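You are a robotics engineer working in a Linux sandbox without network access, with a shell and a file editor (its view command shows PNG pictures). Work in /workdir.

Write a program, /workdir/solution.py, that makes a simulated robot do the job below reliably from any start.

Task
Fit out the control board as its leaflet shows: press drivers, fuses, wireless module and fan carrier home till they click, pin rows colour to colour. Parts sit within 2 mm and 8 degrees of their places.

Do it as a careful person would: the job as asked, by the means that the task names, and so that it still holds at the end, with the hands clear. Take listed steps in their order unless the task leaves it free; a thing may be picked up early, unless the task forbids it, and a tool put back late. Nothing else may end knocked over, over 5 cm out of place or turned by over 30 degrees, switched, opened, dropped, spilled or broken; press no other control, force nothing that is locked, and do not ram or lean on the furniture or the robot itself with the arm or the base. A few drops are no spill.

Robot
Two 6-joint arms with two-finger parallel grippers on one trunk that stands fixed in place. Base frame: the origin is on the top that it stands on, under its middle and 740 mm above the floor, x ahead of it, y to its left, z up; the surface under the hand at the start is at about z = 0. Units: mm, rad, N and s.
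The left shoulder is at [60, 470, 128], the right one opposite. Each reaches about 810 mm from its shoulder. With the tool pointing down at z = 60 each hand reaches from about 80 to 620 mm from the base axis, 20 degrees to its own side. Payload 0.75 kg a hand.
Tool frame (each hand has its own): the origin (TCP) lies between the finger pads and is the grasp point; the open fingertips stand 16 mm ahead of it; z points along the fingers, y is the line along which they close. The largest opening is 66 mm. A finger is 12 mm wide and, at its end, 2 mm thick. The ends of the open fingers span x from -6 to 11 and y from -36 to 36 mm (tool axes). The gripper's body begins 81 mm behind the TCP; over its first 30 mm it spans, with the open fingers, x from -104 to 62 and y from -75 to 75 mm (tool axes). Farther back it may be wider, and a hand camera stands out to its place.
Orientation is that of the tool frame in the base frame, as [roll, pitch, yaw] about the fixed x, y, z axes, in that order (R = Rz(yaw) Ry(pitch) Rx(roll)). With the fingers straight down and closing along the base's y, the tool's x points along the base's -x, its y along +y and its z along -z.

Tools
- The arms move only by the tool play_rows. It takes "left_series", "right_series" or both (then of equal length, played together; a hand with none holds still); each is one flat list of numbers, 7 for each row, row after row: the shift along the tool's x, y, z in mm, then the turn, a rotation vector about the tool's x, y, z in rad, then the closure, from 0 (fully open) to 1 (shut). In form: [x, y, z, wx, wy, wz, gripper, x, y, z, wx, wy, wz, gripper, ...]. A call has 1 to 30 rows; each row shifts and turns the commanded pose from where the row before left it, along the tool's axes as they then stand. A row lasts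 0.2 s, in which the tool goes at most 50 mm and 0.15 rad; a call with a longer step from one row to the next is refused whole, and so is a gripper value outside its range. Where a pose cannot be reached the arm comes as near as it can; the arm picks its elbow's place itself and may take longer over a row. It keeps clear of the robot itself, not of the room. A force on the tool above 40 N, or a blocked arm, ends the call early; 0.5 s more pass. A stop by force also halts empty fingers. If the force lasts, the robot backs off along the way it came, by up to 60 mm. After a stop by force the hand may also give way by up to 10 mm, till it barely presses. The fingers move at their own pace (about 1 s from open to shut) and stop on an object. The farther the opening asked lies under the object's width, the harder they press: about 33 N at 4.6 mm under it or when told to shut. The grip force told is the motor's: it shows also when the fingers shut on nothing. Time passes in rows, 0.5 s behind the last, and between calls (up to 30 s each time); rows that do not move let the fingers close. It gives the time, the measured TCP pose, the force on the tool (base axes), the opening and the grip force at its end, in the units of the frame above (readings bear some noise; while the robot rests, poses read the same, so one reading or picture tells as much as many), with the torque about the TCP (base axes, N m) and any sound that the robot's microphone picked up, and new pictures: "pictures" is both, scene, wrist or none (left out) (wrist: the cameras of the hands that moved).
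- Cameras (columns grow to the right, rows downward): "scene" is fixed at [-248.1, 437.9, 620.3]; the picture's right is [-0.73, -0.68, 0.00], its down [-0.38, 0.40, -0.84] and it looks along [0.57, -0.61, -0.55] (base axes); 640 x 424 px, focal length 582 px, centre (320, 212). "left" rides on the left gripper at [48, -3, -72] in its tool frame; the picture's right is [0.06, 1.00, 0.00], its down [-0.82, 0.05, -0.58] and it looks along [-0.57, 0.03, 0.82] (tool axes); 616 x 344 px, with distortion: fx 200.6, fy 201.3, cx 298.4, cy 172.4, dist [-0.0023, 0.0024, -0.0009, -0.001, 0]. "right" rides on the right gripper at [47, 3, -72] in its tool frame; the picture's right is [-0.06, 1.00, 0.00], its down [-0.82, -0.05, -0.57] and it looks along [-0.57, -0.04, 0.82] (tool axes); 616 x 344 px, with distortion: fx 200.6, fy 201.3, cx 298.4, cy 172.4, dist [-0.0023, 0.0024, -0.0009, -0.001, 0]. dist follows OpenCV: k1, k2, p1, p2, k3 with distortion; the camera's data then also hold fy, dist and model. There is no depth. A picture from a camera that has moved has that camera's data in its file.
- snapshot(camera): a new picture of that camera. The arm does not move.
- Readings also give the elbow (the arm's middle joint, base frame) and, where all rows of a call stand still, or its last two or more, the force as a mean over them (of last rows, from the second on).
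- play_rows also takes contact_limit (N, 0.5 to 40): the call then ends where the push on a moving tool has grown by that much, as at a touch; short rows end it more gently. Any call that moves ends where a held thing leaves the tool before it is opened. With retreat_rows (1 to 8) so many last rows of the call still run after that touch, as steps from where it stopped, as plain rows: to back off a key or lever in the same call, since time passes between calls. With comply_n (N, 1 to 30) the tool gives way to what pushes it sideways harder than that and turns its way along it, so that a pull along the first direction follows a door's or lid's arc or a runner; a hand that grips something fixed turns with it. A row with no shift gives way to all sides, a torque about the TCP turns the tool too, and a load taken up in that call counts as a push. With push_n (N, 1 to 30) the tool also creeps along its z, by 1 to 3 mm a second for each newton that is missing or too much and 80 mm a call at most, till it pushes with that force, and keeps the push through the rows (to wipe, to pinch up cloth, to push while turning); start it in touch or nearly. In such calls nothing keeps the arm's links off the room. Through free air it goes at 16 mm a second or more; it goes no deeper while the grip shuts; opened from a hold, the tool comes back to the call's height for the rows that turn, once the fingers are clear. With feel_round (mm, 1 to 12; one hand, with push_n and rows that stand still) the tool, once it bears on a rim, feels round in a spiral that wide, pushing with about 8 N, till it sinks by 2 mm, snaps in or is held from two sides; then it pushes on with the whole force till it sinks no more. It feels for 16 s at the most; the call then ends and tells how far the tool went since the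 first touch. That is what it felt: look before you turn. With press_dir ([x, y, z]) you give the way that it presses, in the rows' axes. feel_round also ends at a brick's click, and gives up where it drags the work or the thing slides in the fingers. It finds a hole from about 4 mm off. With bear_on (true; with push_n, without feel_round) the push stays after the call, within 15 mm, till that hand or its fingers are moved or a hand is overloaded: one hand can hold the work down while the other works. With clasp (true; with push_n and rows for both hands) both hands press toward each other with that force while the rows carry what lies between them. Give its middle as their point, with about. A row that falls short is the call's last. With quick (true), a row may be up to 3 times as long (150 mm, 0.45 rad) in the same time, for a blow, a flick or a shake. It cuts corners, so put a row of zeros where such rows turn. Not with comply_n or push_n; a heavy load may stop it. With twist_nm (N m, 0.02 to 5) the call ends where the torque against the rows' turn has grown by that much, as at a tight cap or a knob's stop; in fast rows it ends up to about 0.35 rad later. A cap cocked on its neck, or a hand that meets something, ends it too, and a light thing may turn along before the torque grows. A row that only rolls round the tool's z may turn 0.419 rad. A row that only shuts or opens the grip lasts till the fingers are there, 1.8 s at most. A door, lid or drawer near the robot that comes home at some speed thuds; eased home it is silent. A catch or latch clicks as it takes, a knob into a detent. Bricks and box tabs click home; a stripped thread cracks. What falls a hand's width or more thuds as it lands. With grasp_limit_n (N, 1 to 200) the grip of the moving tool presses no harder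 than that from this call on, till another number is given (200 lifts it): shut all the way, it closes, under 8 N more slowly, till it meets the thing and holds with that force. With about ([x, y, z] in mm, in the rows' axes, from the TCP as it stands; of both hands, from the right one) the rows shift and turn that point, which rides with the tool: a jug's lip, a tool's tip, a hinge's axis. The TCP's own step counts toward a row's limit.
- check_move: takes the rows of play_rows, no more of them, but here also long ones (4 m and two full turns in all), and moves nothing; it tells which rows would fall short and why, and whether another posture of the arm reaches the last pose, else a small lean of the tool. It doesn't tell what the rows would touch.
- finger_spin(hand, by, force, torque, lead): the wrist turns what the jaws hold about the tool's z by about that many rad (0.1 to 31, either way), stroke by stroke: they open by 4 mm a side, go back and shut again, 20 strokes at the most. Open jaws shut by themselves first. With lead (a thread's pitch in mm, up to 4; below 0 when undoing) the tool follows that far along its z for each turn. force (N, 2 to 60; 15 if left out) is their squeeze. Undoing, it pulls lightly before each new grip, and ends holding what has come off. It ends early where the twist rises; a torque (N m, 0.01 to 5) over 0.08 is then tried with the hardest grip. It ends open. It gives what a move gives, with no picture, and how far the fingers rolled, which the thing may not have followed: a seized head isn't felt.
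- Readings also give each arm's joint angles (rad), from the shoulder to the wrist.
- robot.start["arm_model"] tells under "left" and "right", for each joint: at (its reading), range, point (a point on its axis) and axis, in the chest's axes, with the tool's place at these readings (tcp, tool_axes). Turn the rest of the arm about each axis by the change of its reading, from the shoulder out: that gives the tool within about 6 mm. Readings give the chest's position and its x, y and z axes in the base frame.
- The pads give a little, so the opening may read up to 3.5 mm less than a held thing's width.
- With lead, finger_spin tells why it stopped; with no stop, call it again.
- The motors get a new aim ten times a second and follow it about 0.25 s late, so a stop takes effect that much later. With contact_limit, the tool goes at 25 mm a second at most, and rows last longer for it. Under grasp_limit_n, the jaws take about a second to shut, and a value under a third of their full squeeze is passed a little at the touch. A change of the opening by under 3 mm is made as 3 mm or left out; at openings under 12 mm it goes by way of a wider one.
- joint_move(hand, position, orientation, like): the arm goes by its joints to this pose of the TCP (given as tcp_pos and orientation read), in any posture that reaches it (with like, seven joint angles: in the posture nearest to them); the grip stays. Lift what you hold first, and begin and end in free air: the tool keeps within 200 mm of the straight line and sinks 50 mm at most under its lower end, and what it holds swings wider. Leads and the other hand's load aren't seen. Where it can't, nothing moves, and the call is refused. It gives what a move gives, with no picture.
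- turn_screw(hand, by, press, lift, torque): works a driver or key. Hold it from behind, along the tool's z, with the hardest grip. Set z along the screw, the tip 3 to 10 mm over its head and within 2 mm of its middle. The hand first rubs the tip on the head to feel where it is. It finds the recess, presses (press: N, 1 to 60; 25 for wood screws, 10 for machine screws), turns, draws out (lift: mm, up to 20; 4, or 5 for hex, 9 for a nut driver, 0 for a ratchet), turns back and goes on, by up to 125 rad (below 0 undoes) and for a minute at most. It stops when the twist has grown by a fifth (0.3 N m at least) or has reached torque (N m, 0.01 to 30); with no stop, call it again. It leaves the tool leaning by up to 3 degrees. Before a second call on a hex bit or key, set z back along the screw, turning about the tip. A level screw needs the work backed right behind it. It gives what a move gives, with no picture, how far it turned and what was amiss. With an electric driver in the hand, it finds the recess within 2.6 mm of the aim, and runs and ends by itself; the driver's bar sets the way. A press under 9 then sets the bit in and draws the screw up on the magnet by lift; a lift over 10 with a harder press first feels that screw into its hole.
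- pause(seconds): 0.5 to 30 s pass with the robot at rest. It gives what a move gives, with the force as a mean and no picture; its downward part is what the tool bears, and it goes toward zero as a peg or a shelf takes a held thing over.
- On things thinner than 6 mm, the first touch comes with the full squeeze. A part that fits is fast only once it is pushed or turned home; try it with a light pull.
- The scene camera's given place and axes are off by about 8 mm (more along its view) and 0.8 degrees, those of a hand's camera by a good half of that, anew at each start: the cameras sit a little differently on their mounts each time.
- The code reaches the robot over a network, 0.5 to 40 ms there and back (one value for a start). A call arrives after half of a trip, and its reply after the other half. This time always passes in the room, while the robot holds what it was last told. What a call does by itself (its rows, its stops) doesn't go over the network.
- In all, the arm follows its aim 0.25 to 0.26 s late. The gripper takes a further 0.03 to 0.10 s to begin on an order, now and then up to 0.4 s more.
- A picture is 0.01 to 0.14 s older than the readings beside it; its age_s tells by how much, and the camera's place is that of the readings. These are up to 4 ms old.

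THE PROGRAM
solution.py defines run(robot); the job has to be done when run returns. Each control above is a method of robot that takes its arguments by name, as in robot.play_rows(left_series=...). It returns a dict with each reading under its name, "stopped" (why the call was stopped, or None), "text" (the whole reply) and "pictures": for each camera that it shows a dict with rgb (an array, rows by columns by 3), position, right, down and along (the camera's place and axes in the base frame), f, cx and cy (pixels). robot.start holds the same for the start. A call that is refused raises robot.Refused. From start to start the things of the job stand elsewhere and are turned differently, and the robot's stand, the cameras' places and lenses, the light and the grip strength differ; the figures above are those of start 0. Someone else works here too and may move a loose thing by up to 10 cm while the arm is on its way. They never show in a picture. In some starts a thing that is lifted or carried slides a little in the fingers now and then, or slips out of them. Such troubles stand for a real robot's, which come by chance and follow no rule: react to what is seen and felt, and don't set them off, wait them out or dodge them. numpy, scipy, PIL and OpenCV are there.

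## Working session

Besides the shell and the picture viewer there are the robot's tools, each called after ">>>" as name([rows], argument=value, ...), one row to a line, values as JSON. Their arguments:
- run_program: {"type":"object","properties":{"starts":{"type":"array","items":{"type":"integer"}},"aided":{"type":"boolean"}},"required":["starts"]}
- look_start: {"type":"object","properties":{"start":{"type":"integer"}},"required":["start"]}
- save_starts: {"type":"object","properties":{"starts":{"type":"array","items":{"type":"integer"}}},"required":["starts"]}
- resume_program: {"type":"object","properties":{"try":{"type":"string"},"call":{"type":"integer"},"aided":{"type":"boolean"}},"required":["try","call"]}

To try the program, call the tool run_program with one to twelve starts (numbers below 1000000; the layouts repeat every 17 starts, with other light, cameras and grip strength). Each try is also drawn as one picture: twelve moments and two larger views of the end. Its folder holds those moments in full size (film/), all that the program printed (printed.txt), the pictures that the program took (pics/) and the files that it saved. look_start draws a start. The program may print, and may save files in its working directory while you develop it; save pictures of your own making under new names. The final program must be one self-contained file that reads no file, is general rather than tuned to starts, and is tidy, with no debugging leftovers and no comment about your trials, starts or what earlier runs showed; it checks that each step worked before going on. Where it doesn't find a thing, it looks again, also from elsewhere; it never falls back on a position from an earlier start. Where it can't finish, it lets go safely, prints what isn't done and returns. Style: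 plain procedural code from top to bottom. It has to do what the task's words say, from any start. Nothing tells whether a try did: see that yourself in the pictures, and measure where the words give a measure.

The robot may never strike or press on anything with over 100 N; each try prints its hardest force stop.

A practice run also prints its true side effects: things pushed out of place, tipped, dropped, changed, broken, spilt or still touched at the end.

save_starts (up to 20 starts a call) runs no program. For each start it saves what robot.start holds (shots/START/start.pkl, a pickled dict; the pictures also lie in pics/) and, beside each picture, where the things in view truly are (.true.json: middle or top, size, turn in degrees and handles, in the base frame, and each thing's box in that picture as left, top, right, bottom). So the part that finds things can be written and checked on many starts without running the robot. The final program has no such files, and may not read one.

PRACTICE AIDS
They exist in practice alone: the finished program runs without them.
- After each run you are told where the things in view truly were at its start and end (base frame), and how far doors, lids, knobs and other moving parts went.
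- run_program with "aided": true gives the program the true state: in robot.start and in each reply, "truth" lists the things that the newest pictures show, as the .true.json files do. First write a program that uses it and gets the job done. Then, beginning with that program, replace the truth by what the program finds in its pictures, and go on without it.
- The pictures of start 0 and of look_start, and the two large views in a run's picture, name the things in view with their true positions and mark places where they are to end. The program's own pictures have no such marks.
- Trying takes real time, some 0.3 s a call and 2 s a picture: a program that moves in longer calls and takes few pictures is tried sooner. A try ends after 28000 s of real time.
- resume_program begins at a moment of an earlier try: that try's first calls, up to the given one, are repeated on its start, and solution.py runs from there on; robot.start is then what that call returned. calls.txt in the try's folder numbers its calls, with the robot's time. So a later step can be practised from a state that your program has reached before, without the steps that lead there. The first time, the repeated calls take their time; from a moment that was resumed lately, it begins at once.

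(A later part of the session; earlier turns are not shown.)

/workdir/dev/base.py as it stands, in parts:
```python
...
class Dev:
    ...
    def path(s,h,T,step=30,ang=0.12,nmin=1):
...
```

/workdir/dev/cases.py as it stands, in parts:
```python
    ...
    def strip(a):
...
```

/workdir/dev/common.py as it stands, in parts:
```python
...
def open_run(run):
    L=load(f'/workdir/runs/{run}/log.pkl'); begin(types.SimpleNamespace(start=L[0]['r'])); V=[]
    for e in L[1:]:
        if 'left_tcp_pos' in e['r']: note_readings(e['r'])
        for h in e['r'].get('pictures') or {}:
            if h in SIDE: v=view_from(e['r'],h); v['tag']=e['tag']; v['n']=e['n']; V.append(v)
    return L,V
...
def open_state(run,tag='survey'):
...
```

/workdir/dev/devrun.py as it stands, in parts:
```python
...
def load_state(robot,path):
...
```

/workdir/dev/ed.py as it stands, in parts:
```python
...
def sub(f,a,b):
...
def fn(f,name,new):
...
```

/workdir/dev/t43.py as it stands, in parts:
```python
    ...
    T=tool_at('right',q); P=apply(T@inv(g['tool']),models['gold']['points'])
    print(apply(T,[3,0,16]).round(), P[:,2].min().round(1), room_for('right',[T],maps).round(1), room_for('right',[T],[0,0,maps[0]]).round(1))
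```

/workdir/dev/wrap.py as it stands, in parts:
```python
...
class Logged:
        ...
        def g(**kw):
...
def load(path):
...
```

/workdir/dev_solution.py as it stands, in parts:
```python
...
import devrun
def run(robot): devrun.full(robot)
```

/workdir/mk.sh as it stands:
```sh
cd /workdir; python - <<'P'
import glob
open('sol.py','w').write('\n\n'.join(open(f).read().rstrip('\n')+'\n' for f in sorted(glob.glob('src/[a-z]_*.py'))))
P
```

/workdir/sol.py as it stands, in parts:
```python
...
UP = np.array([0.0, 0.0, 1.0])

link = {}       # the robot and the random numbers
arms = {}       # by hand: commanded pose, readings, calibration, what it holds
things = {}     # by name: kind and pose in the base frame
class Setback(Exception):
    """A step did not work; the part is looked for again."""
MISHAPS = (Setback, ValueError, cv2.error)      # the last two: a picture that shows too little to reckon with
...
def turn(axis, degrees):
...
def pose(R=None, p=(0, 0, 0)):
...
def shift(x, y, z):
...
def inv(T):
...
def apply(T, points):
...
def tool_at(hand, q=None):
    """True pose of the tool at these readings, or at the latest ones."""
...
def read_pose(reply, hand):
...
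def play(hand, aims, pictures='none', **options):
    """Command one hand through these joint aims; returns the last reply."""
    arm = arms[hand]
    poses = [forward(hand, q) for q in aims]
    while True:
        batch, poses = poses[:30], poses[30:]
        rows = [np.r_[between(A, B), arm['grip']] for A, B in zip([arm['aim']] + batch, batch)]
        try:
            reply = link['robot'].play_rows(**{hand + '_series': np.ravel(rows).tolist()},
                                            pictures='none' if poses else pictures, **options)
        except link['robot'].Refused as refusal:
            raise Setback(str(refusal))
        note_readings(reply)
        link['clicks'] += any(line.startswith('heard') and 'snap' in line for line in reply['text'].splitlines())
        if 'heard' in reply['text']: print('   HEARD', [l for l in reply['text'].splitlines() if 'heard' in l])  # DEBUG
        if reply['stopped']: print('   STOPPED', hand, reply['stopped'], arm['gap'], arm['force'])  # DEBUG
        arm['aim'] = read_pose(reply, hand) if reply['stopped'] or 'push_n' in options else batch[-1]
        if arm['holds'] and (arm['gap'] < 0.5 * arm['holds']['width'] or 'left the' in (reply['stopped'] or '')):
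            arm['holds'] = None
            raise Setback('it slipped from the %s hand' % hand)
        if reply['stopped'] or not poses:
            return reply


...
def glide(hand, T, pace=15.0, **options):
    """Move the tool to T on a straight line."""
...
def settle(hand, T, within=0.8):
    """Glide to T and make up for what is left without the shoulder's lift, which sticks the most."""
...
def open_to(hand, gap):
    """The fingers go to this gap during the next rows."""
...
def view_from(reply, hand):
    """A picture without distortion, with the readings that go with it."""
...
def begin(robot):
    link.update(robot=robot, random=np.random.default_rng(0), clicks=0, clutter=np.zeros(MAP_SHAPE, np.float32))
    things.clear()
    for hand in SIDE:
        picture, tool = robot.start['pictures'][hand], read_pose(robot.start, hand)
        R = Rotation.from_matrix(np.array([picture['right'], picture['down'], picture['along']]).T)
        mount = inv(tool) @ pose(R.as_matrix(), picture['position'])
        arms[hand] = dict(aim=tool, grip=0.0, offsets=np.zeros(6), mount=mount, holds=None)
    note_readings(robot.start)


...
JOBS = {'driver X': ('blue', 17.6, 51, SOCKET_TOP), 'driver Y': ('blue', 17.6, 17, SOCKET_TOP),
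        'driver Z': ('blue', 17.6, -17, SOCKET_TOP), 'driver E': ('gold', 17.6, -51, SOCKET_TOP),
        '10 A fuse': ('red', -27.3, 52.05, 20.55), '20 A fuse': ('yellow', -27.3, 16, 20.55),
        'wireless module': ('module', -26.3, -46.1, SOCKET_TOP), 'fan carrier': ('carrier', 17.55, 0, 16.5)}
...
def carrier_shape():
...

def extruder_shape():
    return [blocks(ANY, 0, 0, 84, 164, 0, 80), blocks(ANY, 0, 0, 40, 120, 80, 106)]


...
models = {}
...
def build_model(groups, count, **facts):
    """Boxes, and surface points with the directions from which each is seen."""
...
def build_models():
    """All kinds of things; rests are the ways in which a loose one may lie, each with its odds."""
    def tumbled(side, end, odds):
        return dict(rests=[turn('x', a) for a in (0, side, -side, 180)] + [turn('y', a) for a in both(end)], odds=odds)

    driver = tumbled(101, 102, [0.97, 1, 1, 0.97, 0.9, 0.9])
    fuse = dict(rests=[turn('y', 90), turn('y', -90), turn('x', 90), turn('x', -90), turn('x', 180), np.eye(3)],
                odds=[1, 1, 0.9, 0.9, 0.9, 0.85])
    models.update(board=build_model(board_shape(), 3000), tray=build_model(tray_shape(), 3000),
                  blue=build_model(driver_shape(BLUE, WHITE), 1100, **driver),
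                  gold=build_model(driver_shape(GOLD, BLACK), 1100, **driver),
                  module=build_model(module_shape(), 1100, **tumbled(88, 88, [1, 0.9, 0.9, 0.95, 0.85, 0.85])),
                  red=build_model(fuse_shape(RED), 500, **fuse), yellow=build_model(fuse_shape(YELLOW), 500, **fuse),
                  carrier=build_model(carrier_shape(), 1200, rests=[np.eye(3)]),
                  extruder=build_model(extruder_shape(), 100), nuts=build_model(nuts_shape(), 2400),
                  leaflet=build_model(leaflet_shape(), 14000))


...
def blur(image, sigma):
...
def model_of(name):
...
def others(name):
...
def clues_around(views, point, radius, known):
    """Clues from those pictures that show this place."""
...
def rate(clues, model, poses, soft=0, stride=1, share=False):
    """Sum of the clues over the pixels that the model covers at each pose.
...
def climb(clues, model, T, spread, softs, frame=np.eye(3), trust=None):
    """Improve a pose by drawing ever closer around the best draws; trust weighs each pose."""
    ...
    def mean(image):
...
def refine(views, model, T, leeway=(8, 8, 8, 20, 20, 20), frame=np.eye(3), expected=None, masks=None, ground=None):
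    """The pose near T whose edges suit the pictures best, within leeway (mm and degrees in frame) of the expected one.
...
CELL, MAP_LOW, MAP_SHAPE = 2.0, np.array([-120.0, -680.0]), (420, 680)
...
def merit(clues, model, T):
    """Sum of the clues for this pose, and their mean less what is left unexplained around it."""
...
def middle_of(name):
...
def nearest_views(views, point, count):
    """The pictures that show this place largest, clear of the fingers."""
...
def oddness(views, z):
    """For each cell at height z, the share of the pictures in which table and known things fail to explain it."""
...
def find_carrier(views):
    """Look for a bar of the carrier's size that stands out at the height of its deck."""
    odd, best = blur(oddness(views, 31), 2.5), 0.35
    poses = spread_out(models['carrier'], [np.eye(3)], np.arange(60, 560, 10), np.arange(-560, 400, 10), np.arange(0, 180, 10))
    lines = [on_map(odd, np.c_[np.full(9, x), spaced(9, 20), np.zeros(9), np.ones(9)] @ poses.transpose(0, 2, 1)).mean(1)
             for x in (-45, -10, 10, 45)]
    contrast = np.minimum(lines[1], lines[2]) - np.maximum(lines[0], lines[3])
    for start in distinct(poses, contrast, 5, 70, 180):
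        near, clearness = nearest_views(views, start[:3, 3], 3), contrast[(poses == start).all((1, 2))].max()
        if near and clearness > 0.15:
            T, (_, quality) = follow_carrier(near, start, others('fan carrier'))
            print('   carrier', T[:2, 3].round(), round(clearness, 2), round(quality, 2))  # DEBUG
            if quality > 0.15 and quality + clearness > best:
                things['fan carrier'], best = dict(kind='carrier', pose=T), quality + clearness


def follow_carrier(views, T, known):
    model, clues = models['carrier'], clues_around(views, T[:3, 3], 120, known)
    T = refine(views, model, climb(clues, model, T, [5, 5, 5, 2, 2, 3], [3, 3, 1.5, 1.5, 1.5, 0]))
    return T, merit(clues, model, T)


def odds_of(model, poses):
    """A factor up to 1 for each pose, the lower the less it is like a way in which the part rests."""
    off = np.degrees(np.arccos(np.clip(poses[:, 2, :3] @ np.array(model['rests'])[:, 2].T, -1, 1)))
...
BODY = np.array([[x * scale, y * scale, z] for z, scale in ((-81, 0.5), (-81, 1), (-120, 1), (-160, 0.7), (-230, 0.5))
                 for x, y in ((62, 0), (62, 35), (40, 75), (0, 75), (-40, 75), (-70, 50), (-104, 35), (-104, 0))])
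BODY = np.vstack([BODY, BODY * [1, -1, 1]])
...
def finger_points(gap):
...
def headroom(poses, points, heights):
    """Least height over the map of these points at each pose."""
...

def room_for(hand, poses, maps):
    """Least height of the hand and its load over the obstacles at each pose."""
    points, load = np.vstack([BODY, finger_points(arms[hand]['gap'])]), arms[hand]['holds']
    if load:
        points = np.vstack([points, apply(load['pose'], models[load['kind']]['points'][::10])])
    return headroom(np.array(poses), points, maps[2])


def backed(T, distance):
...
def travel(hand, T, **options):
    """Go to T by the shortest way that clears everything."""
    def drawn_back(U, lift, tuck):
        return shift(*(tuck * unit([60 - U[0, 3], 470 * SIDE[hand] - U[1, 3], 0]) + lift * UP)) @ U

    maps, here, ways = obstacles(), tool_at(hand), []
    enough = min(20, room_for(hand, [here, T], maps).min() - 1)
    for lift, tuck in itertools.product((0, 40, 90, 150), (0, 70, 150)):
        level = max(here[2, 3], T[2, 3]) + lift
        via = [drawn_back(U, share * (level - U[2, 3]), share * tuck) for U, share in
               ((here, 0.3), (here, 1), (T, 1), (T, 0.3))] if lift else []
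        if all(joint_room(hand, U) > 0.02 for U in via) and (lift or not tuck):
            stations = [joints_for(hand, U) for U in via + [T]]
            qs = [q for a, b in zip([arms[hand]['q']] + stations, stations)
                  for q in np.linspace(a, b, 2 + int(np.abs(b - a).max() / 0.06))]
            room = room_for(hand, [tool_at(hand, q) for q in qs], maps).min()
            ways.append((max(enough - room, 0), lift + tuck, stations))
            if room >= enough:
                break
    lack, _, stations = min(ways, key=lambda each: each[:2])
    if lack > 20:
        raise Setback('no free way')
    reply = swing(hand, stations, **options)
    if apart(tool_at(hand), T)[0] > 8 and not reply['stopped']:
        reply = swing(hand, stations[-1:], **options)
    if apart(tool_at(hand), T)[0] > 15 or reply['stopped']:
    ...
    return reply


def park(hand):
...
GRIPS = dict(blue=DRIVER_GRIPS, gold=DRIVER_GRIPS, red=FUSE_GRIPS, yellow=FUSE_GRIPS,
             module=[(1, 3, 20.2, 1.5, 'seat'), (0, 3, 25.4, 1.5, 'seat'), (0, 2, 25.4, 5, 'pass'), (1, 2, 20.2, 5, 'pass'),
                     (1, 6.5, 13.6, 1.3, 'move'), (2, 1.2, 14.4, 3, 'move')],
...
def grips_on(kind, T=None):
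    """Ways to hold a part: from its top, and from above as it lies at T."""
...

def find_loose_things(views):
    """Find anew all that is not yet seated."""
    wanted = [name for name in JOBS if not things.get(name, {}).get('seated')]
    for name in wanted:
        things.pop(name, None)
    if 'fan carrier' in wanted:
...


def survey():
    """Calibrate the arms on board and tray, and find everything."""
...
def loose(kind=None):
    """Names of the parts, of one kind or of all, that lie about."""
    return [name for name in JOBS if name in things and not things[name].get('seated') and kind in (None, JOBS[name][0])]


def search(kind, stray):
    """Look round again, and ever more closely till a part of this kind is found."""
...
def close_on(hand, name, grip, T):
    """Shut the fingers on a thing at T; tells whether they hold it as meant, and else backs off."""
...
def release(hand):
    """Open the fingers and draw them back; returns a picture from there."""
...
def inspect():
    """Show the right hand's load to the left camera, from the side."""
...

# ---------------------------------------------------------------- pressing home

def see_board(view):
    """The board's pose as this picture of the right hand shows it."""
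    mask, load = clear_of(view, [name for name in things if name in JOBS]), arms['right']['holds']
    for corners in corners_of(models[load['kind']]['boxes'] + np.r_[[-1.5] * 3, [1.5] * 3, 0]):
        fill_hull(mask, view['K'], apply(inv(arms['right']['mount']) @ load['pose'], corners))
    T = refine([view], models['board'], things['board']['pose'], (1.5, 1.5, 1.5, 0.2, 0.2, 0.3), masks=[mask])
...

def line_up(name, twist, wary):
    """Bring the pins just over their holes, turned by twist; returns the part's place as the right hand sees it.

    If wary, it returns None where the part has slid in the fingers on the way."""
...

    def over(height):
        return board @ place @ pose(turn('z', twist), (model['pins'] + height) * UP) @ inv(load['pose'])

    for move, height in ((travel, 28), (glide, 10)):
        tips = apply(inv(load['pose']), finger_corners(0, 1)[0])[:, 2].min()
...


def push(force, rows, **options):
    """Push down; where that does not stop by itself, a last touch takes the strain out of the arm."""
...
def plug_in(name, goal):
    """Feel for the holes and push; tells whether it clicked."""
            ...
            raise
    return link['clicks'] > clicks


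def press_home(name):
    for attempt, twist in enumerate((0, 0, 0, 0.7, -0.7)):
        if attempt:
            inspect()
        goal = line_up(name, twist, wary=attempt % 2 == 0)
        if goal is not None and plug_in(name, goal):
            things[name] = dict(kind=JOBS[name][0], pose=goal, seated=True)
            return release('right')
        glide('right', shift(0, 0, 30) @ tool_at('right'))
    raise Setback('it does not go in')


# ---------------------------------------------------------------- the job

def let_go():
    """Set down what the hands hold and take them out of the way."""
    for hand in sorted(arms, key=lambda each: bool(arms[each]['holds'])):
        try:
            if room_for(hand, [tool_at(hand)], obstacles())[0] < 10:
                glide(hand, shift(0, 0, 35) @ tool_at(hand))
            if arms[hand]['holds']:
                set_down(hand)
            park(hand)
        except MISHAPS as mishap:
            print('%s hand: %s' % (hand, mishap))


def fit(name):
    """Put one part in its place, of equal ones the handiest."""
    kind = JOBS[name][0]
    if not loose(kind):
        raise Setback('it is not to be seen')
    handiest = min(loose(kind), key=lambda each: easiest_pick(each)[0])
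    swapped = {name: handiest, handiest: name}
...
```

```bash
cd /workdir/dev; cat > t45.py <<'EOF'
import sys,re,glob,os,numpy as np
np.set_printoptions(precision=1,suppress=True,linewidth=190)
for d in sorted(sum([glob.glob(f'/workdir/runs/{r}_start*') for r in sys.argv[1:]],[])):
    f=d+'/dev.txt'; f=f if os.path.exists(f) else d+'/printed.txt'
    L=open(f).read().split('\n'); name=''; out=[]; snap=False
    for l in L:
        if l.startswith('=='): name=l[3:].split(' call')[0]
        s=re.sub(r'\s+',' ',l.strip())
        if 'snap' in s: snap=True
        if s.startswith('now') and snap:
            snap=False; out.append('%s %s'%(name[:8].replace('driver ',''),np.array(s[5:-1].split(),float)[:2]))
    if out: print(d[-7:],*out)
EOF
python t45.py 020 021 022 024; grep -n "def rate" -A28 ../src/d_fit.py
```

```text
_start1 X [0.4 0.2] Y [-0.1  0.5] Z [0.5 0.9] E [0.5 0.8] 10 A fus [-0.3  0.1] 20 A fus [-0.1 -0.5] wireless [-0.2  0.5] fan carr [-0.3  0. ]
_start2 X [0.5 0.4] Y [0.9 0.6] Z [1.1 1. ] E [1.5 0.7] 10 A fus [0.1 0. ] 20 A fus [-0.1  0.1] wireless [-0.9  1.1] fan carr [-0.2 -1. ]
_start4 X [-0.5  0.2] Y [0.8 0.3] Z [1.4 0.9] E [0.1 0.2] 10 A fus [-0.  -0.5] 20 A fus [-0.  -0.7] wireless [0.3 1.4] fan carr [-0.9 -0.5]
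_start5 X [0.4 0.5] Y [0.3 0. ] Z [0.3 0.3] E [0.4 0.2]
_start8 X [-0.3 -0.1] Y [0.1 0.1] Z [0.1 0. ] E [-0.1 -0.3] 10 A fus [-0.3 -0.5] 20 A fus [ 0.2 -0.4] wireless [0.7 0. ] fan carr [-0.2  0.5]
_start9 X [-0.2  0.5] Y [0.2 0.7] Z [-0.   0.6] E [0.6 0.2] 10 A fus [ 0.4 -0.1] 20 A fus [-0.5  0.8] wireless [-0.5  0.4] fan carr [ 0.1 -0.6]
start10 X [0.  0.1] Y [-0.   0.2] Z [-0.2  0.1] E [ 0.7 -0.2] 10 A fus [ 0.1 -0.7] 20 A fus [-0.4 -0.9] wireless [ 0.9 -0.2] fan carr [-0.6  0.7]
start11 X [0.4 0.6] Y [0.6 0.1] Z [2.  0.5] E [0.9 0.4] 10 A fus [0.1 0.2] 20 A fus [ 0.5 -0.3] wireless [-0.2  0.2] fan carr [-0.7 -0.3]
start12 X [-0.6  0.1] Y [-0.8 -0.1] Z [-1.1  0.3] E [-0.9  0.1] 10 A fus [-0.1  1.1] 20 A fus [ 0.1 -1.3] wireless [0.4 0.2] fan carr [-0.7 -0.6]
start13 X [ 0.9 -0.1] Y [0.8 0.2] Z [0.5 0.3] E [1.1 0.6] 10 A fus [ 0.3 -0.1] 20 A fus [-0.1  0.1] wireless [0.1 0.1] fan carr [-0.2 -0.6]
start15 X [0.3 0.1] Y [-0.5  0.3] Z [-0.4  0.2] E [-0.4  0.4] 10 A fus [ 0.3 -1. ] 20 A fus [ 0.2 -0.9] wireless [1.3 0.2] fan carr [-1.3  0.1]
start19 X [0.9 0.7] Y [1.4 0.7] Z [1.3 0.4] E [1.5 0.4] 10 A fus [-0.1 -0.8] 20 A fus [ 0.2 -0.5] wireless [-0.8  0.6] fan carr [ 0.1 -1.4]
start22 X [0.4 0.2] Y [0.2 0.2] Z [0.1 0.2] E [ 0.1 -0.2] 10 A fus [ 0.  -0.5] 20 A fus [0. 1.] wireless [0.3 0.4]
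start25 X [-0.3 -0.2] Y [0.2 0.1] Z [0.3 0.5] E [ 0.1 -0.4] 10 A fus [ 0.1 -0.9] 20 A fus [ 0.  -0.9] wireless [-0.1  0.2] fan carr [-0.3 -0.6]
start26 X [0.2 0.1] Y [-0.9  0.6] Z [-0.1  0.5] E [ 0.5 -0. ] 10 A fus [0.4 0.4] 20 A fus [-0.2 -0.5] wireless [-0.1  0.1] fan carr [-0.3 -1.3]
start29 X [0.1 0.3] Y [-0.9  0.3] Z [-0.4  0.1] E [-0.2  0.2] 10 A fus [-0.3  0.9] 20 A fus [ 0.  -1.1] wireless [1.1 0. ] fan carr [-0.8 -0.1]
start32 X [-0.4  0.1] Y [0.4 0.5] Z [-0.7  0.3] E [0.1 0.1] 10 A fus [-0.3 -0.8] 20 A fus [-0.3  0.7] wireless [ 0.9 -0.2] fan carr [-0.5 -0.7]
11:def rate(clues, model, poses, soft=0, stride=1, share=False):
12-    """Sum of the clues over the pixels that the model covers at each pose.
13-
14-    With share, also the number of those pixels that are in view."""
15-    points, normals = model['points'][::stride], model['normals'][::stride]
16-    total, count = np.zeros(len(poses)), np.zeros(len(poses))
17-    for clue, first in itertools.product(clues, range(0, len(poses), 400)):
18-        maps = softened(clue, soft)
19-        height, width = maps.shape[1:]
20-        T = clue['to_camera'] @ poses[first:first + 400]
21-        eye = -np.einsum('nji,nj->ni', T[:, :3, :3], T[:, :3, 3]).astype(np.float32)
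22-        P = (clue['K'] @ T[:, :3]).astype(np.float32)
23-        u, v, z = (P[:, k, :3] @ points.T + P[:, k, 3:] for k in range(3))
24-        z = 1 / np.maximum(z, 20)
25-        u, v = np.clip(u * z, 0, width - 1), np.clip(v * z, 0, height - 1)
26-        area = model['seen'][((eye - model['middle']) @ DIRECTIONS.T).argmax(1), ::stride]
27-        area = area * np.maximum(eye @ normals.T - (points * normals).sum(1), 0) * z * z * z
28-        rows = v + (model['colours'][::stride] * height).astype(np.float32)
29-        value = cv2.remap(maps.reshape(-1, width), u, rows, cv2.INTER_LINEAR)
30-        scale = stride * clue['K'][0, 0] ** 2
31-        total[first:first + 400] += (area * value).sum(1) * scale
32-        if share:
33-            count[first:first + 400] += (area * cv2.remap(clue['free'], u, v, cv2.INTER_LINEAR)).sum(1) * scale
34-    return (total, count) if share else total
35-
36-
37-def varied(T, middle, frame, steps):
38-    """T shifted and turned about the model's middle by each step, given in frame."""
39-    poses = np.tile(np.eye(4), (len(steps), 1, 1))
```

```bash
cd /workdir/dev; cat > t46.py <<'EOF'
from common import *
import re,glob
np.set_printoptions(precision=1,suppress=True,linewidth=190)
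allr=[]
for d in sorted(sum([glob.glob(f'/workdir/runs/{r}_start*') for r in sys.argv[1:]],[])):
    if not os.path.exists(d+'/log.pkl'): continue
    f=d+'/dev.txt'; f=f if os.path.exists(f) else d+'/printed.txt'
    T=open(f).read().split('\n'); name=''; out=[]; snap=False
    for l in T:
        if l.startswith('=='): name=l[3:].split(' call')[0]
        s=re.sub(r'\s+',' ',l.strip())
        if 'snap' in s: snap=True
        if s.startswith('now') and snap:
            snap=False; out.append((name,np.array(s[5:-1].split(),float)[:2]))
    L=load(d+'/log.pkl'); Rs=[read_pose(e['r'],'right')[:3,:3] for e in L[1:] if 'snap' in e['r'].get('text','')]; del L
    row=[]
    for (n,o),R in zip(out,Rs):
        if 'driver' in n or 'module' in n: row.append((R.T@np.r_[o,0])[:2]); 
    if len(row)==5: allr.append(row); print(d[-7:],*row, np.round([R[0,0] for R in Rs]))
A=np.array(allr)
for k in (0.0,0.5,0.7,1.0):
    print(k,[np.sqrt(((A[:,i]-k*A[:,:i].mean(1))**2).mean(0)).round(2).tolist() for i in range(1,5)])
EOF
python t46.py 020 021 022 024
```

```text
_start1 [ 0.4 -0.2] [-0.1 -0.5] [ 0.4 -0.9] [ 0.5 -0.8] [0.2 0.4] [ 1.  1.  1.  1. -0. -0. -1. -0.]
_start2 [ 0.5 -0.3] [ 1.  -0.6] [ 1.2 -0.9] [ 1.6 -0.6] [0.8 1.2] [ 1.  1.  1.  1.  0.  0. -1.  0.]
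_start4 [-0.5 -0.2] [ 0.8 -0.3] [-0.9 -1.5] [ 0.1 -0.2] [-0.4  1.4] [ 1.  1.  0.  1.  0.  0. -1.  0.]
_start8 [-0.3  0.1] [ 0.1 -0.1] [ 0.1 -0. ] [-0.1  0.3] [-0.7  0. ] [ 1.  1.  1.  1. -0.  0. -1.  0.]
_start9 [-0.2 -0.5] [ 0.2 -0.7] [-0.  -0.6] [ 0.6 -0.3] [0.5 0.4] [ 1.  1.  1.  1. -0. -0. -1. -0.]
start10 [ 0.  -0.1] [ 0.  -0.2] [-0.2 -0.1] [0.7 0.3] [-0.9 -0.3] [ 1.  1.  1.  1.  0.  0. -1.  0.]
start11 [ 0.4 -0.6] [ 0.6 -0.1] [ 1.9 -0.7] [ 0.9 -0.5] [0.2 0.2] [ 1.  1.  1.  1. -0. -0. -1. -0.]
start12 [-0.6 -0.1] [-0.7  0.2] [-1.2 -0.2] [-0.9 -0. ] [-0.4  0.3] [ 1.  1.  1.  1. -0. -0. -1. -0.]
start13 [0.9 0.1] [ 0.8 -0.3] [ 0.5 -0.4] [ 1.1 -0.7] [-0.1  0.1] [ 1.  1.  1.  1. -0. -0. -1. -0.]
start15 [ 0.3 -0.1] [-0.5 -0.2] [-0.4 -0.2] [-0.4 -0.4] [-1.3  0.3] [ 1.  1.  1.  1. -0. -0. -1. -0.]
start19 [ 0.9 -0.7] [ 1.4 -0.6] [ 1.3 -0.3] [ 1.5 -0.3] [0.7 0.7] [ 1.  1.  1.  1.  0.  0. -1.  0.]
start22 [ 0.4 -0.2] [ 0.1 -0.2] [ 0.1 -0.2] [0.1 0.2] [-0.3  0.4] [ 1.  1.  1.  1. -0. -0. -1.]
start25 [-0.3  0.2] [ 0.2 -0.1] [ 0.3 -0.4] [0.2 0.4] [0.1 0.2] [ 1.  1.  1.  1. -0.  0. -1. -0.]
start26 [ 0.2 -0.1] [-0.9 -0.5] [-0.1 -0.5] [0.5 0. ] [0.1 0.1] [ 1.  1.  1.  1. -0. -0. -1. -0.]
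start29 [ 0.  -0.3] [-1.  -0.2] [-0.4 -0.1] [-0.2 -0.2] [-1.   0.1] [ 1.  1.  1.  1. -0. -0. -1. -0.]
start32 [-0.4 -0.1] [ 0.4 -0.6] [-0.7 -0.3] [ 0.1 -0.2] [-0.9 -0.2] [ 1.  1.  1.  1. -0. -0. -1. -0.]
0.0 [[0.68, 0.4], [0.82, 0.59], [0.75, 0.39], [0.64, 0.55]]
0.5 [[0.61, 0.3], [0.65, 0.48], [0.53, 0.3], [0.55, 0.7]]
0.7 [[0.61, 0.28], [0.6, 0.44], [0.46, 0.3], [0.56, 0.77]]
1.0 [[0.63, 0.27], [0.55, 0.4], [0.39, 0.32], [0.61, 0.87]]
```

```bash
cd /workdir/dev; cp -r ../src ../src_024; cat ed.py; cat > e1.py <<'EOF'
from ed import *
fn('f_plan','room_for','''def room_for(hand, poses, maps):
    """Least height of the hand and its load over the obstacles at each pose; passing close by counts as a few mm."""
    points, load = np.vstack([BODY, finger_points(arms[hand]['gap'])]), arms[hand]['holds']
    if load:
        points = np.vstack([points, apply(load['pose'], models[load['kind']]['points'][::10])])
    return np.min([np.maximum(headroom(np.array(poses), points, heights), least)
                   for heights, least in zip(maps, (-np.inf, -12, -4))], axis=0)
''')
sub('f_plan','''    """Go to T by the shortest way that clears everything."""''','''    """Go to T by the shortest way that clears everything by 20 mm, or by less only close to its ends."""''')
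sub('f_plan','''    enough = min(20, room_for(hand, [here, T], maps).min() - 1)
''','''    ends = np.minimum(room_for(hand, [here, T], maps) - 1, 20)
''')
sub('f_plan','''            qs = [q for a, b in zip([arms[hand]['q']] + stations, stations)
                  for q in np.linspace(a, b, 2 + int(np.abs(b - a).max() / 0.06))]
            room = room_for(hand, [tool_at(hand, q) for q in qs], maps).min()
            ways.append((max(enough - room, 0), lift + tuck, stations))
            if room >= enough:
                break
    lack, _, stations = min(ways, key=lambda each: each[:2])
    if lack > 20:
        raise Setback('no free way')
''','''            poses = np.array([tool_at(hand, q) for a, b in zip([arms[hand]['q']] + stations, stations)
                              for q in np.linspace(a, b, 2 + int(np.abs(b - a).max() / 0.05))])
            far = np.clip(np.linalg.norm(poses[:, None, :3, 3] - poses[[0, -1], :3, 3], axis=2) / 50 - 0.2, 0, 1)
            room = room_for(hand, poses, maps)
            lack = max(((ends + (20 - ends) * far).min(1) - room).max(), 0)
            if room.min() > ends.min() - 20:
                ways.append((lack + (lift + tuck) / 100, stations))
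            if lack == 0:
                break
    if not ways:
        raise Setback('no free way')
    stations = min(ways, key=lambda each: each[0])[1]
''')
sub('b_models','''def extruder_shape():''','''def fan_shape():
    return carrier_shape()[2:3]


def extruder_shape():''')
sub('c_see','''                  carrier=build_model(carrier_shape(), 1200, rests=[np.eye(3)]),
''','''                  carrier=build_model(carrier_shape(), 1200, rests=[np.eye(3)]), fan=build_model(fan_shape(), 300),
''')
fn('e_find','follow_carrier','''def follow_carrier(views, T, known):
    """The carrier's pose near T, and how well both the whole and its fan agree with the pictures."""
    model, clues = models['carrier'], clues_around(views, T[:3, 3], 120, known)
    T = refine(views, model, climb(clues, model, T, [5, 5, 5, 2, 2, 3], [3, 3, 1.5, 1.5, 1.5, 0]))
    total, count = rate(clues, models['fan'], T[None], share=True)
    print('   fan', round(total[0] / (count[0] + 30), 2), round(count[0]))  # DEBUG
    return T, min(merit(clues, model, T)[1], 2 * total[0] / (count[0] + 30))
''')
sub('e_find',"T, (_, quality) = follow_carrier","T, quality = follow_carrier")
sub('h_work',"T, (_, quality) = follow_carrier","T, quality = follow_carrier")
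EOF
python e1.py; cd ..; sh mk.sh; cd dev; cat > t47.py <<'EOF'
from common import *
import glob
build_models()
# carrier search on recorded searches
run=sys.argv[1]
for st in sys.argv[2:]:
    L,V=open_state(run,st); n=int(st)
    views=[v for v in V if n<v['n']<=n+13][:10]; print(st,[v['n'] for v in views])
    for k in [k for k in JOBS if not things.get(k,{}).get('seated')]: things.pop(k,None)
    find_carrier(views); print('->',things.get('fan carrier',{}).get('pose',np.eye(4))[:3,3].round())
EOF
python t47.py 024_start19 287 408
```

```text
import re
def sub(f,a,b):
    f='/workdir/src/'+f; s=open(f).read(); assert s.count(a)==1,(f,a,s.count(a)); open(f,'w').write(s.replace(a,b))
def fn(f,name,new):
    f='/workdir/src/'+f; s=open(f).read()
    i=s.index('\ndef %s('%name)+1; j=re.search(r'\n\n\n(?=\S)|\n*\Z',s[i:]).start()+i
    new=new.strip('\n')
    open(f,'w').write(s[:i]+new+s[j:] if new else s[:i]+s[j:].lstrip('\n'))
287 [288, 289, 290, 291, 292, 294, 295, 296, 297, 299]
   carrier [ 388. -301.] 0.76 0.76
   carrier [ 397. -306.] 0.48 0.48
   carrier [ 383. -320.] 0.44 0.27
   carrier [318. 351.] 0.3 -0.23
   carrier [ 433. -510.] 0.27 0.44
-> [ 388. -301.   11.]
408 [409, 410, 411, 412, 413, 415, 416, 417, 418, 420]
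   carrier [ 470. -212.] 0.41 0.04
   carrier [ 243. -507.] 0.35 0.5
   carrier [ 272. -524.] 0.34 0.48
   carrier [338. 251.] 0.32 -0.34
-> [ 243. -507.   22.]Traceback (most recent call last):
  File "/workdir/dev/e1.py", line 2, in <module>
    fn('f_plan','room_for','''def room_for(hand, poses, maps):
    ~~^^^^^^^^^^^^^^^^^^^^^^^^^^^^^^^^^^^^^^^^^^^^^^^^^^^^^^^^
        """Least height of the hand and its load over the obstacles at each pose; passing close by counts as a few mm."""
        ^^^^^^^^^^^^^^^^^^^^^^^^^^^^^^^^^^^^^^^^^^^^^^^^^^^^^^^^^^^^^^^^^^^^^^^^^^^^^^^^^^^^^^^^^^^^^^^^^^^^^^^^^^^^^^^^^
    ...<4 lines>...
                       for heights, least in zip(maps, (-np.inf, -12, -4))], axis=0)
                       ^^^^^^^^^^^^^^^^^^^^^^^^^^^^^^^^^^^^^^^^^^^^^^^^^^^^^^^^^^^^^
    ''')
    ^^^^
  File "/workdir/dev/ed.py", line 5, in fn
    f='/workdir/src/'+f; s=open(f).read()
                           ~~~~^^^
FileNotFoundError: [Errno 2] No such file or directory: '/workdir/src/f_plan'
```

```bash
cd /workdir/dev; sed -i "s#f='/workdir/src/'+f;#f='/workdir/src/'+f+('' if f.endswith('.py') else '.py');#" ed.py; python e1.py; cd ..; sh mk.sh; cd dev; python t47.py 024_start19 287 408; cat >> t47.py <<'EOF'
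odd=blur(oddness(views,31),2.5)
cv2.imwrite('/workdir/v/a.png',np.clip(odd[::-1,::-1]*255,0,255).astype(np.uint8))
EOF
python t47.py 024_start19 408 >/dev/null
```

```text
287 [288, 289, 290, 291, 292, 294, 295, 296, 297, 299]
   fan 0.52 3251
   carrier [ 388. -301.] 0.76 0.76
   fan 0.24 3444
   carrier [ 397. -306.] 0.48 0.48
   fan 0.03 3310
   carrier [ 383. -320.] 0.44 0.07
   fan -0.76 1954
   carrier [318. 351.] 0.3 -1.51
   fan -0.29 830
   carrier [ 433. -510.] 0.27 -0.58
-> [ 388. -301.   11.]
408 [409, 410, 411, 412, 413, 415, 416, 417, 418, 420]
   fan -0.81 4458
   carrier [ 470. -212.] 0.41 -1.62
   fan -0.28 395
   carrier [ 243. -507.] 0.35 -0.56
   fan -0.29 575
   carrier [ 272. -524.] 0.34 -0.57
   fan -0.31 5744
   carrier [338. 251.] 0.32 -0.63
-> [0. 0. 0.]
```

View /workdir/v/a.png

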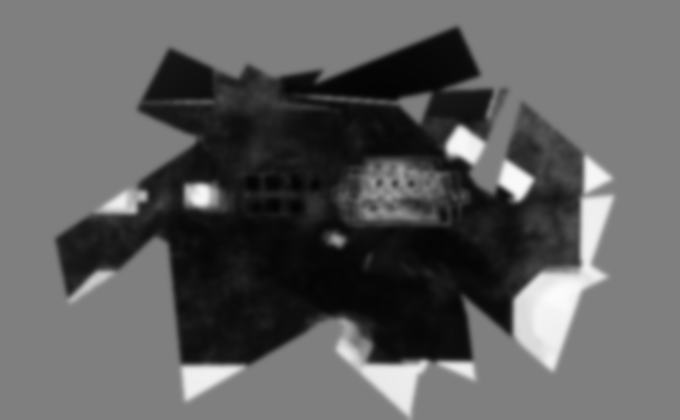

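```bash
cd /workdir/dev; cat > t48.py <<'EOF'
from common import *
import glob,re,io,contextlib
build_models()
for d in sorted(sum([glob.glob(f'/workdir/runs/{r}_start*') for r in sys.argv[1:]],[])):
    f=d+'/dev.txt'; f=f if os.path.exists(f) else d+'/printed.txt'
    if not os.path.exists(d+'/log.pkl'): continue
    m=re.findall(r'== (driver X|fan carrier) 0 call (\d+)',open(f).read()); run=os.path.basename(d); out=[]
    for nm,st in m:
        if not os.path.exists(d+f'/state_{st}.pkl'): continue
        L,V=open_state(run,st); n=int(st); del L
        if 'fan carrier' not in things: out.append('none'); continue
        T=things['fan carrier']['pose']
        if nm=='driver X': sets=[nearest_views([v for v in V if v['n']<=n],T[:3,3],3)]
        else: W=[v for v in V if v['n']>n][:2]; sets=[W[:1],W]
        for vs in sets:
            s=io.StringIO()
            with contextlib.redirect_stdout(s): q=follow_carrier(vs,T,others('fan carrier'))[1]
            out.append(s.getvalue().strip()+' q%.2f'%q)
        del V
    print(run,out)
EOF
python t48.py 021 022 024
```

```text
021_start10 ['fan 0.59 3764 q0.77', 'fan 0.52 3019 q0.75', 'fan 0.54 7342 q0.76']
021_start11 ['fan 0.68 7018 q0.79', 'fan 0.61 3443 q0.78', 'fan 0.63 8856 q0.77']
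021_start12 ['fan 0.54 11403 q0.35', 'fan 0.63 3298 q0.48', 'fan 0.62 8307 q0.48']
021_start13 ['fan 0.66 4072 q0.76', 'fan 0.57 3029 q0.76', 'fan 0.57 7717 q0.75']
021_start15 ['fan 0.43 3698 q0.69', 'fan 0.43 3240 q0.65', 'fan 0.49 8212 q0.67']
024_start19 ['fan 0.54 4143 q0.73', 'fan -0.74 1421 q-1.49', 'fan -0.3 3181 q-0.60']
024_start22 ['fan 0.58 4641 q0.53', 'fan 0.43 2850 q0.48', 'fan 0.47 7088 q0.52']
024_start25 ['fan 0.57 3952 q0.72', 'fan 0.52 3542 q0.71', 'fan 0.51 8899 q0.70']
024_start26 ['fan 0.48 4680 q0.68', 'fan 0.57 3180 q0.75', 'fan 0.58 8019 q0.74']
024_start29 ['fan 0.51 12599 q0.70', 'fan 0.51 3357 q0.72', 'fan 0.52 8258 q0.71']
024_start32 ['fan 0.56 3774 q0.77', 'fan 0.55 3480 q0.73', 'fan 0.55 8806 q0.73']
```

```bash
cd /workdir/dev; cat ../dev_solution.py; cat devrun.py; cat > e2.py <<'EOF'
from ed import *
sub('a_base','''        link['clicks'] += any(line.startswith('heard') and 'snap' in line for line in reply['text'].splitlines())
''','''        heard = ' '.join(line for line in reply['text'].splitlines() if line.startswith('heard'))
        link['clicks'] += 'snap' in heard
        if 'pop' in heard:
            link['doubtful'] = [name for name in JOBS if name not in unfinished()]
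''')
sub('a_base',"link = {}       # the robot and the random numbers","link = {}       # the robot, what was heard, the map of unknown things, the random numbers")
sub('a_base',"""    link.update(robot=robot, random=np.random.default_rng(0), clicks=0, clutter=np.zeros(MAP_SHAPE, np.float32))
""","""    link.update(robot=robot, clicks=0, misses=0, doubtful=[], clutter=np.zeros(MAP_SHAPE, np.float32),
                random=np.random.default_rng(0))
""")
sub('g_survey','''def find_loose_things(views):
    """Find anew all that is not yet seated."""
    wanted = [name for name in JOBS if not things.get(name, {}).get('seated')]
''','''def unfinished():
    return [name for name in JOBS if not things.get(name, {}).get('seated')]


def find_loose_things(views):
    """Find anew all that is not yet seated."""
    wanted = unfinished()
''')
sub('g_survey',"""    return [name for name in JOBS if name in things and not things[name].get('seated') and kind in (None, JOBS[name][0])]""",
"""    return [name for name in unfinished() if name in things and kind in (None, JOBS[name][0])]""")
sub('f_plan',"""module=[(1, 3, 20.2, 1.5, 'seat'), (0, 3, 25.4, 1.5, 'seat'), (0, 2, 25.4, 5, 'pass'), (1, 2, 20.2, 5, 'pass'),""",
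"""module=[(0, 3, 25.4, 1.5, 'seat'), (1, 3, 20.2, 1.5, 'seat'), (1, 2, 20.2, 5, 'pass'), (0, 2, 25.4, 5, 'pass'),""")
sub('h_work','''def line_up(name, twist, wary):
    """Bring the pins just over their holes, turned by twist; returns the part's place as the right hand sees it.
''','''def line_up(name, wary):
    """Bring the pins just over their holes; returns the part's place as the right hand sees it.
''')
sub('h_work','''
    def over(height):
        return board @ place @ pose(turn('z', twist), (model['pins'] + height) * UP) @ inv(load['pose'])
''','''    aside, twist = VARIATIONS[link['misses'] % len(VARIATIONS)]

    def over(height):
        return board @ place @ pose(turn('z', twist), [aside, 0, model['pins'] + height]) @ inv(load['pose'])
''')
sub('h_work','''# ---------------------------------------------------------------- pressing home

''','''# ---------------------------------------------------------------- pressing home

# After each push that misses the holes the aim is varied: mm along the rows, degrees of twist.
VARIATIONS = [(0, 0), (0, 0), (0, 0.7), (0, -0.7), (1, 0), (-1, 0)]


''')
sub('h_work','''    return link['clicks'] > clicks
''','''    link['misses'] += link['clicks'] == clicks
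    return link['clicks'] > clicks
''')
fn('h_work','press_home','''def press_home(name):
    grip = arms['right']['holds']
    for attempt in range(5):
        if attempt:
            inspect()
        goal = line_up(name, wary=attempt % 2 == 0)
        if link['doubtful']:
            glide('right', shift(0, 0, 30) @ tool_at('right'))
            raise Setback('something on the board has come loose')
        if goal is not None and plug_in(name, goal):
            things[name] = dict(kind=JOBS[name][0], pose=goal, seated=dict(grip, tool=inv(grip['pose'])))
            link['misses'] = 0
            return release('right')
        glide('right', shift(0, 0, 30) @ tool_at('right'))
    raise Setback('it does not go in')


def press_again(name):
    """Grip a seated part as before and push it once more; if it is not there, it counts as missing."""
    thing, grip = things[name], things[name]['seated']
    park('left')
    open_to('right', grip['width'] + 10)
    view = view_from(travel('right', backed(thing['pose'] @ grip['tool'], 30), pictures='wrist'), 'right')
    quality = merit(clues_around([view], middle_of(name), 30, others(name)), model_of(name), thing['pose'])[1]
    print('   again', name, round(quality, 2))  # DEBUG
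    del things[name]
    if quality > 0:
        settle('right', thing['pose'] @ grip['tool'])
        if close_on('right', name, grip, thing['pose']):
            things[name] = thing
            push(20, 12)
            release('right')
''')
fn('h_work','keep_at','''def work():
    """Fit the parts in their order; after a setback, look round again for whatever is missing."""
    attempts = dict.fromkeys(JOBS, 0)
    while unfinished() and attempts[unfinished()[0]] < 8:
        try:
            name = unfinished()[0]
            link['hook'](name, attempts[name])  # DEBUG
            if link['doubtful']:
                press_again(link['doubtful'].pop(0))
                continue
            kind, attempt = JOBS[name][0], attempts[name]
            attempts[name] += 1
            if attempt > 1 or not loose(kind) or attempt and any(other not in things for other in JOBS):
                search(kind, 20 * max(attempt - 1, 0))
            fit(name)
        except MISHAPS as mishap:
            print('%s: %s' % (name, mishap))
            import traceback; isinstance(mishap, Setback) or print(traceback.format_exc())  # DEBUG
            let_go()
''')
fn('h_work','run','''def run(robot):
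    begin(robot)
    build_models()
    try:
        survey()
        work()
    except MISHAPS as mishap:
        print(mishap)
        import traceback; isinstance(mishap, Setback) or print(traceback.format_exc())  # DEBUG
    let_go()
    print('not done: ' + ', '.join(unfinished()) if unfinished() else 'all parts are home')
''')
EOF
python e2.py; cd ..; sh mk.sh
```

```text
import sys; sys.path[:0]=['/workdir','/workdir/dev']
import devrun
def run(robot): devrun.full(robot)
import sys; sys.path[:0]=['/workdir','/workdir/dev']
import sol
from sol import *
from wrap import Logged
import pickle,time
np.set_printoptions(precision=2,suppress=True,linewidth=170)
def save_state(tag):
    R=link['robot']; pickle.dump((arms,things,link['clutter'],R.n-1),open(f'state_{tag}.pkl','wb')); print('STATE',tag,'call',R.n-1)
def load_state(robot,path):
    R=Logged(robot); a,t,c,n=pickle.load(open(path,'rb')); link.update(robot=R,random=np.random.default_rng(0),clutter=c,clicks=0); arms.update(a); things.update(t); note_readings(robot.start); return R
def show(truth=None):
    for n in things:
        T=things[n]['pose']; print('  ',n,middle_of(n),'tilt %.0f'%np.degrees(np.arccos(T[2,2])),'q %.2f'%things[n].get('quality',0))
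def hook(name,attempt):
    R=link['robot']; R.tag=name; print('==',name,attempt,'call',R.n-1,'cpu %.0f'%time.process_time(),flush=True)
    pickle.dump((arms,things,link['clutter'],R.n-1),open(f'state_{R.n-1}.pkl','wb'))
    if name=='driver X' and attempt==0: show()
def full(robot):
    so=sys.stdout; sys.stdout=open('dev.txt','w',buffering=1)
    import cases; R=Logged(robot); cases.install(R,'cases.pkl'); link['hook']=hook; sol.run(R)
    import resource; print('cpu %.0f mem %.0f'%(time.process_time(),resource.getrusage(0).ru_maxrss/1e3)); sys.stdout=so
```

```bash
cd /workdir/dev; cat > e3.py <<'EOF'
from ed import *
sub('h_work','''    while unfinished() and attempts[unfinished()[0]] < 8:
        try:
            name = unfinished()[0]
            link['hook'](name, attempts[name])  # DEBUG
''','''    for _ in range(10 * len(JOBS)):
        if not unfinished() or attempts[unfinished()[0]] == 8:
            return
        name = unfinished()[0]
        link['hook'](name, attempts[name])  # DEBUG
        try:
''')
sub('h_work','''    print('not done: ' + ', '.join(unfinished()) if unfinished() else 'all parts are home')''','''    left = unfinished() + [name + ' (may have come loose)' for name in link['doubtful']]
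    print('not done: ' + ', '.join(left) if left else 'all parts are home')''')
EOF
python e3.py; cd ..; sh mk.sh; sed -i 's/clicks=0); arms.update/clicks=0,misses=0,doubtful=[]); arms.update/' dev/devrun.py
cat > solution.py <<'EOF'
import sys; sys.path[:0]=['/workdir','/workdir/dev']
import devrun
from devrun import *
def run(robot):
    so=sys.stdout; sys.stdout=open('dev.txt','w',buffering=1)
    build_models(); R=load_state(robot,'/workdir/runs/024_start22/state_202.pkl'); link['hook']=hook
    for n,t in things.items():
        if t.get('seated'):
            t['seated']=[g for g in grips_on(t['kind']) if (t['pose']@g['tool'])[0,0]>0.9][0]; link['doubtful'].append(n)
    work(); let_go(); print(unfinished()); sys.stdout=so
EOF
```

```text
(no output)
```

>>> resume_program(try="024_start22", call=202, aided=true)

```text
start 22: the program ran to its end; ended at 2929 s after 1013 calls; force stops 0; side effects: none; picture: runs/025_start22/film.png
truly, at the start (base frame, mm): blue motor driver middle [350.0, -179.0, 7.0], turned -157.0 degrees; blue motor driver middle [173.0, 37.0, 7.0], turned -46.0 degrees; blue motor driver middle [234.0, -213.0, 11.0], turned 134.0 degrees; gold motor driver middle [350.0, -24.0, 7.0], turned 121.0 degrees; red fuse middle [397.0, -123.0, 3.0], turned -89.0 degrees; yellow fuse middle [154.0, -166.0, 3.0], turned 91.0 degrees; wireless module middle [392.0, 210.0, 7.0], turned -77.0 degrees; fan carrier middle [290.0, -353.0, 24.0], turned 30.0 degrees; board leaflet middle [546.0, -166.0, 133.0], turned -84.0 degrees; spare gear middle [281.0, 284.0, 25.0], turned -90.0 degrees; cover nut middle [281.0, 428.0, 97.0], turned -90.0 degrees
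truly, at the end (base frame, mm): blue motor driver middle [299.0, -110.0, 26.0], turned -91.0 degrees; blue motor driver middle [299.0, -75.0, 26.0], turned -90.0 degrees; red fuse middle [254.0, -74.0, 23.0], turned 90.0 degrees; yellow fuse middle [254.0, -110.0, 23.0], turned 90.0 degrees; wireless module middle [255.0, -173.0, 22.0], turned -89.0 degrees; fan carrier middle [299.0, -127.0, 32.0], turned 90.0 degrees; cover nut middle [281.0, 428.0, 97.0], turned -90.0 degrees; extruder cover middle [281.0, 474.0, 85.0], turned -90.0 degrees; spare gear middle [281.0, 284.0, 25.0], turned -90.0 degrees; stripped gear middle [281.0, 463.0, 68.0], turned -84.0 degrees; board leaflet middle [546.0, -166.0, 133.0], turned -84.0 degrees; extruder leaflet middle [585.0, 474.0, 133.0], turned -90.0 degrees
```

```bash
cd /workdir; cat runs/025_start22/printed.txt | head; grep -E "^==|again|HEARD|^[a-z0-9]|^\[" runs/025_start22/dev.txt | cut -c1-150; sed -n 1,32p runs/025_start22/dev.txt | cut -c1-150
```

```text
== 10 A fuse 0 call 0 cpu 7
   again driver X -0.03
== driver X 0 call 1 cpu 7
   again driver Y -0.05
== driver X 0 call 2 cpu 7
   again driver Z -0.84
== driver X 0 call 3 cpu 7
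   again driver E -0.06
== driver X 0 call 4 cpu 7
   STOPPED right stopped in row 5 (right hand): it sank and bears again, or is held from two sides; the commanded pose is now the measured one 9.2 [1.
driver X: it does not go in
== driver X 1 call 106 cpu 29
   STOPPED right stopped in row 5 (right hand): it sank and bears again, or is held from two sides; the commanded pose is now the measured one 9.2 [-2
   STOPPED right stopped in row 5 (right hand): it sank and bears again, or is held from two sides; the commanded pose is now the measured one 9.2 [-2
driver X: it does not go in
== driver X 2 call 223 cpu 46
   STOPPED right stopped in row 5 (right hand): it sank and bears again, or is held from two sides; the commanded pose is now the measured one 9.2 [0.
   STOPPED right stopped in row 5 (right hand): it sank and bears again, or is held from two sides; the commanded pose is now the measured one 9.2 [0.
driver X: it does not go in
== driver X 3 call 319 cpu 64
driver X: the driver Z is not where it was
== driver X 4 call 336 cpu 76
driver X: the driver Y is not where it was
== driver X 5 call 351 cpu 90
   HEARD ['heard: pop']
   HEARD ['heard: snap']
   STOPPED right stopped in row 5 (right hand): it sank and bears again, or is held from two sides; the commanded pose is now the measured one 9.2 [2.
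== driver Y 0 call 430 cpu 109
   STOPPED right stopped in row 5 (right hand): it sank and bears again, or is held from two sides; the commanded pose is now the measured one 9.2 [-2
driver Y: it does not go in
== driver Y 1 call 542 cpu 119
driver Y: it does not go in
== driver Y 2 call 663 cpu 143
   HEARD ['heard: pop']
driver Y: something on the board has come loose
== driver Y 3 call 698 cpu 160
   again driver X 0.18
== driver Y 3 call 708 cpu 160
   HEARD ['heard: snap']
   STOPPED right stopped in row 5 (right hand): it sank and bears again, or is held from two sides; the commanded pose is now the measured one 9.2 [-2
== driver Z 0 call 752 cpu 176
   HEARD ['heard: pop']
driver Z: the 20 A fuse is not where it was
== driver Z 1 call 772 cpu 180
   again driver X 0.26
== driver Z 1 call 780 cpu 180
   again driver Y 0.31
== driver Z 1 call 789 cpu 180
   HEARD ['heard: snap']
   STOPPED right stopped in row 5 (right hand): it sank and bears again, or is held from two sides; the commanded pose is now the measured one 9.2 [-0
== driver E 0 call 832 cpu 195
   HEARD ['heard: snap']
   STOPPED right stopped in row 5 (right hand): it sank and bears again, or is held from two sides; the commanded pose is now the measured one 9.2 [-1
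== 10 A fuse 0 call 858 cpu 199
   HEARD ['heard: snap']
   STOPPED right stopped in row 5 (right hand): it sank and bears again, or is held from two sides; the commanded pose is now the measured one 4.1 [-0
== 20 A fuse 0 call 901 cpu 204
20 A fuse: the 20 A fuse is not where it was
== 20 A fuse 1 call 914 cpu 207
   HEARD ['heard: snap']
   STOPPED right stopped in row 5 (right hand): it sank and bears again, or is held from two sides; the commanded pose is now the measured one 4.1 [-0
== wireless module 0 call 954 cpu 219
   HEARD ['heard: snap']
   STOPPED right stopped in row 5 (right hand): it sank and bears again, or is held from two sides; the commanded pose is now the measured one 24.2 [0
== fan carrier 0 call 995 cpu 227
   HEARD ['heard: snap']
   STOPPED right stopped in row 5 (right hand): it sank and bears again, or is held from two sides; the commanded pose is now the measured one 39.1 [-
[]
== 10 A fuse 0 call 0 cpu 7
   again driver X -0.03
== driver X 0 call 1 cpu 7
   board [ 282.48 -124.99   10.36] tilt 0 q 0.00
   tray [280.75 110.14   7.01] tilt 0 q 0.00
   leaflet [ 551.86 -161.48  131.97] tilt 0 q 0.00
   second leaflet [580.97 482.57 131.94] tilt 0 q 0.00
   extruder [284.35 475.96  53.  ] tilt 0 q 0.00
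   fan carrier [ 294.65 -351.53   23.47] tilt 0 q 0.00
   10 A fuse [ 399.28 -120.6     2.53] tilt 90 q 0.71
   wireless module [391.65 213.38   8.76] tilt 0 q 0.30
   20 A fuse [ 155.13 -165.44    2.76] tilt 90 q 0.09
   driver Y [ 300.39 -107.89   26.04] tilt 0 q 0.00
   driver Z [ 300.71 -141.88   26.  ] tilt 0 q 0.00
   driver E [ 300.9  -175.8    25.97] tilt 0 q 0.00
   again driver Y -0.05
== driver X 0 call 2 cpu 7
   board [ 282.48 -124.99   10.36] tilt 0 q 0.00
   tray [280.75 110.14   7.01] tilt 0 q 0.00
   leaflet [ 551.86 -161.48  131.97] tilt 0 q 0.00
   second leaflet [580.97 482.57 131.94] tilt 0 q 0.00
   extruder [284.35 475.96  53.  ] tilt 0 q 0.00
   fan carrier [ 294.65 -351.53   23.47] tilt 0 q 0.00
   10 A fuse [ 399.28 -120.6     2.53] tilt 90 q 0.71
   wireless module [391.65 213.38   8.76] tilt 0 q 0.30
   20 A fuse [ 155.13 -165.44    2.76] tilt 90 q 0.09
   driver Z [ 300.71 -141.88   26.  ] tilt 0 q 0.00
   driver E [ 300.9  -175.8    25.97] tilt 0 q 0.00
   again driver Z -0.84
== driver X 0 call 3 cpu 7
   board [ 282.48 -124.99   10.36] tilt 0 q 0.00
   tray [280.75 110.14   7.01] tilt 0 q 0.00
```

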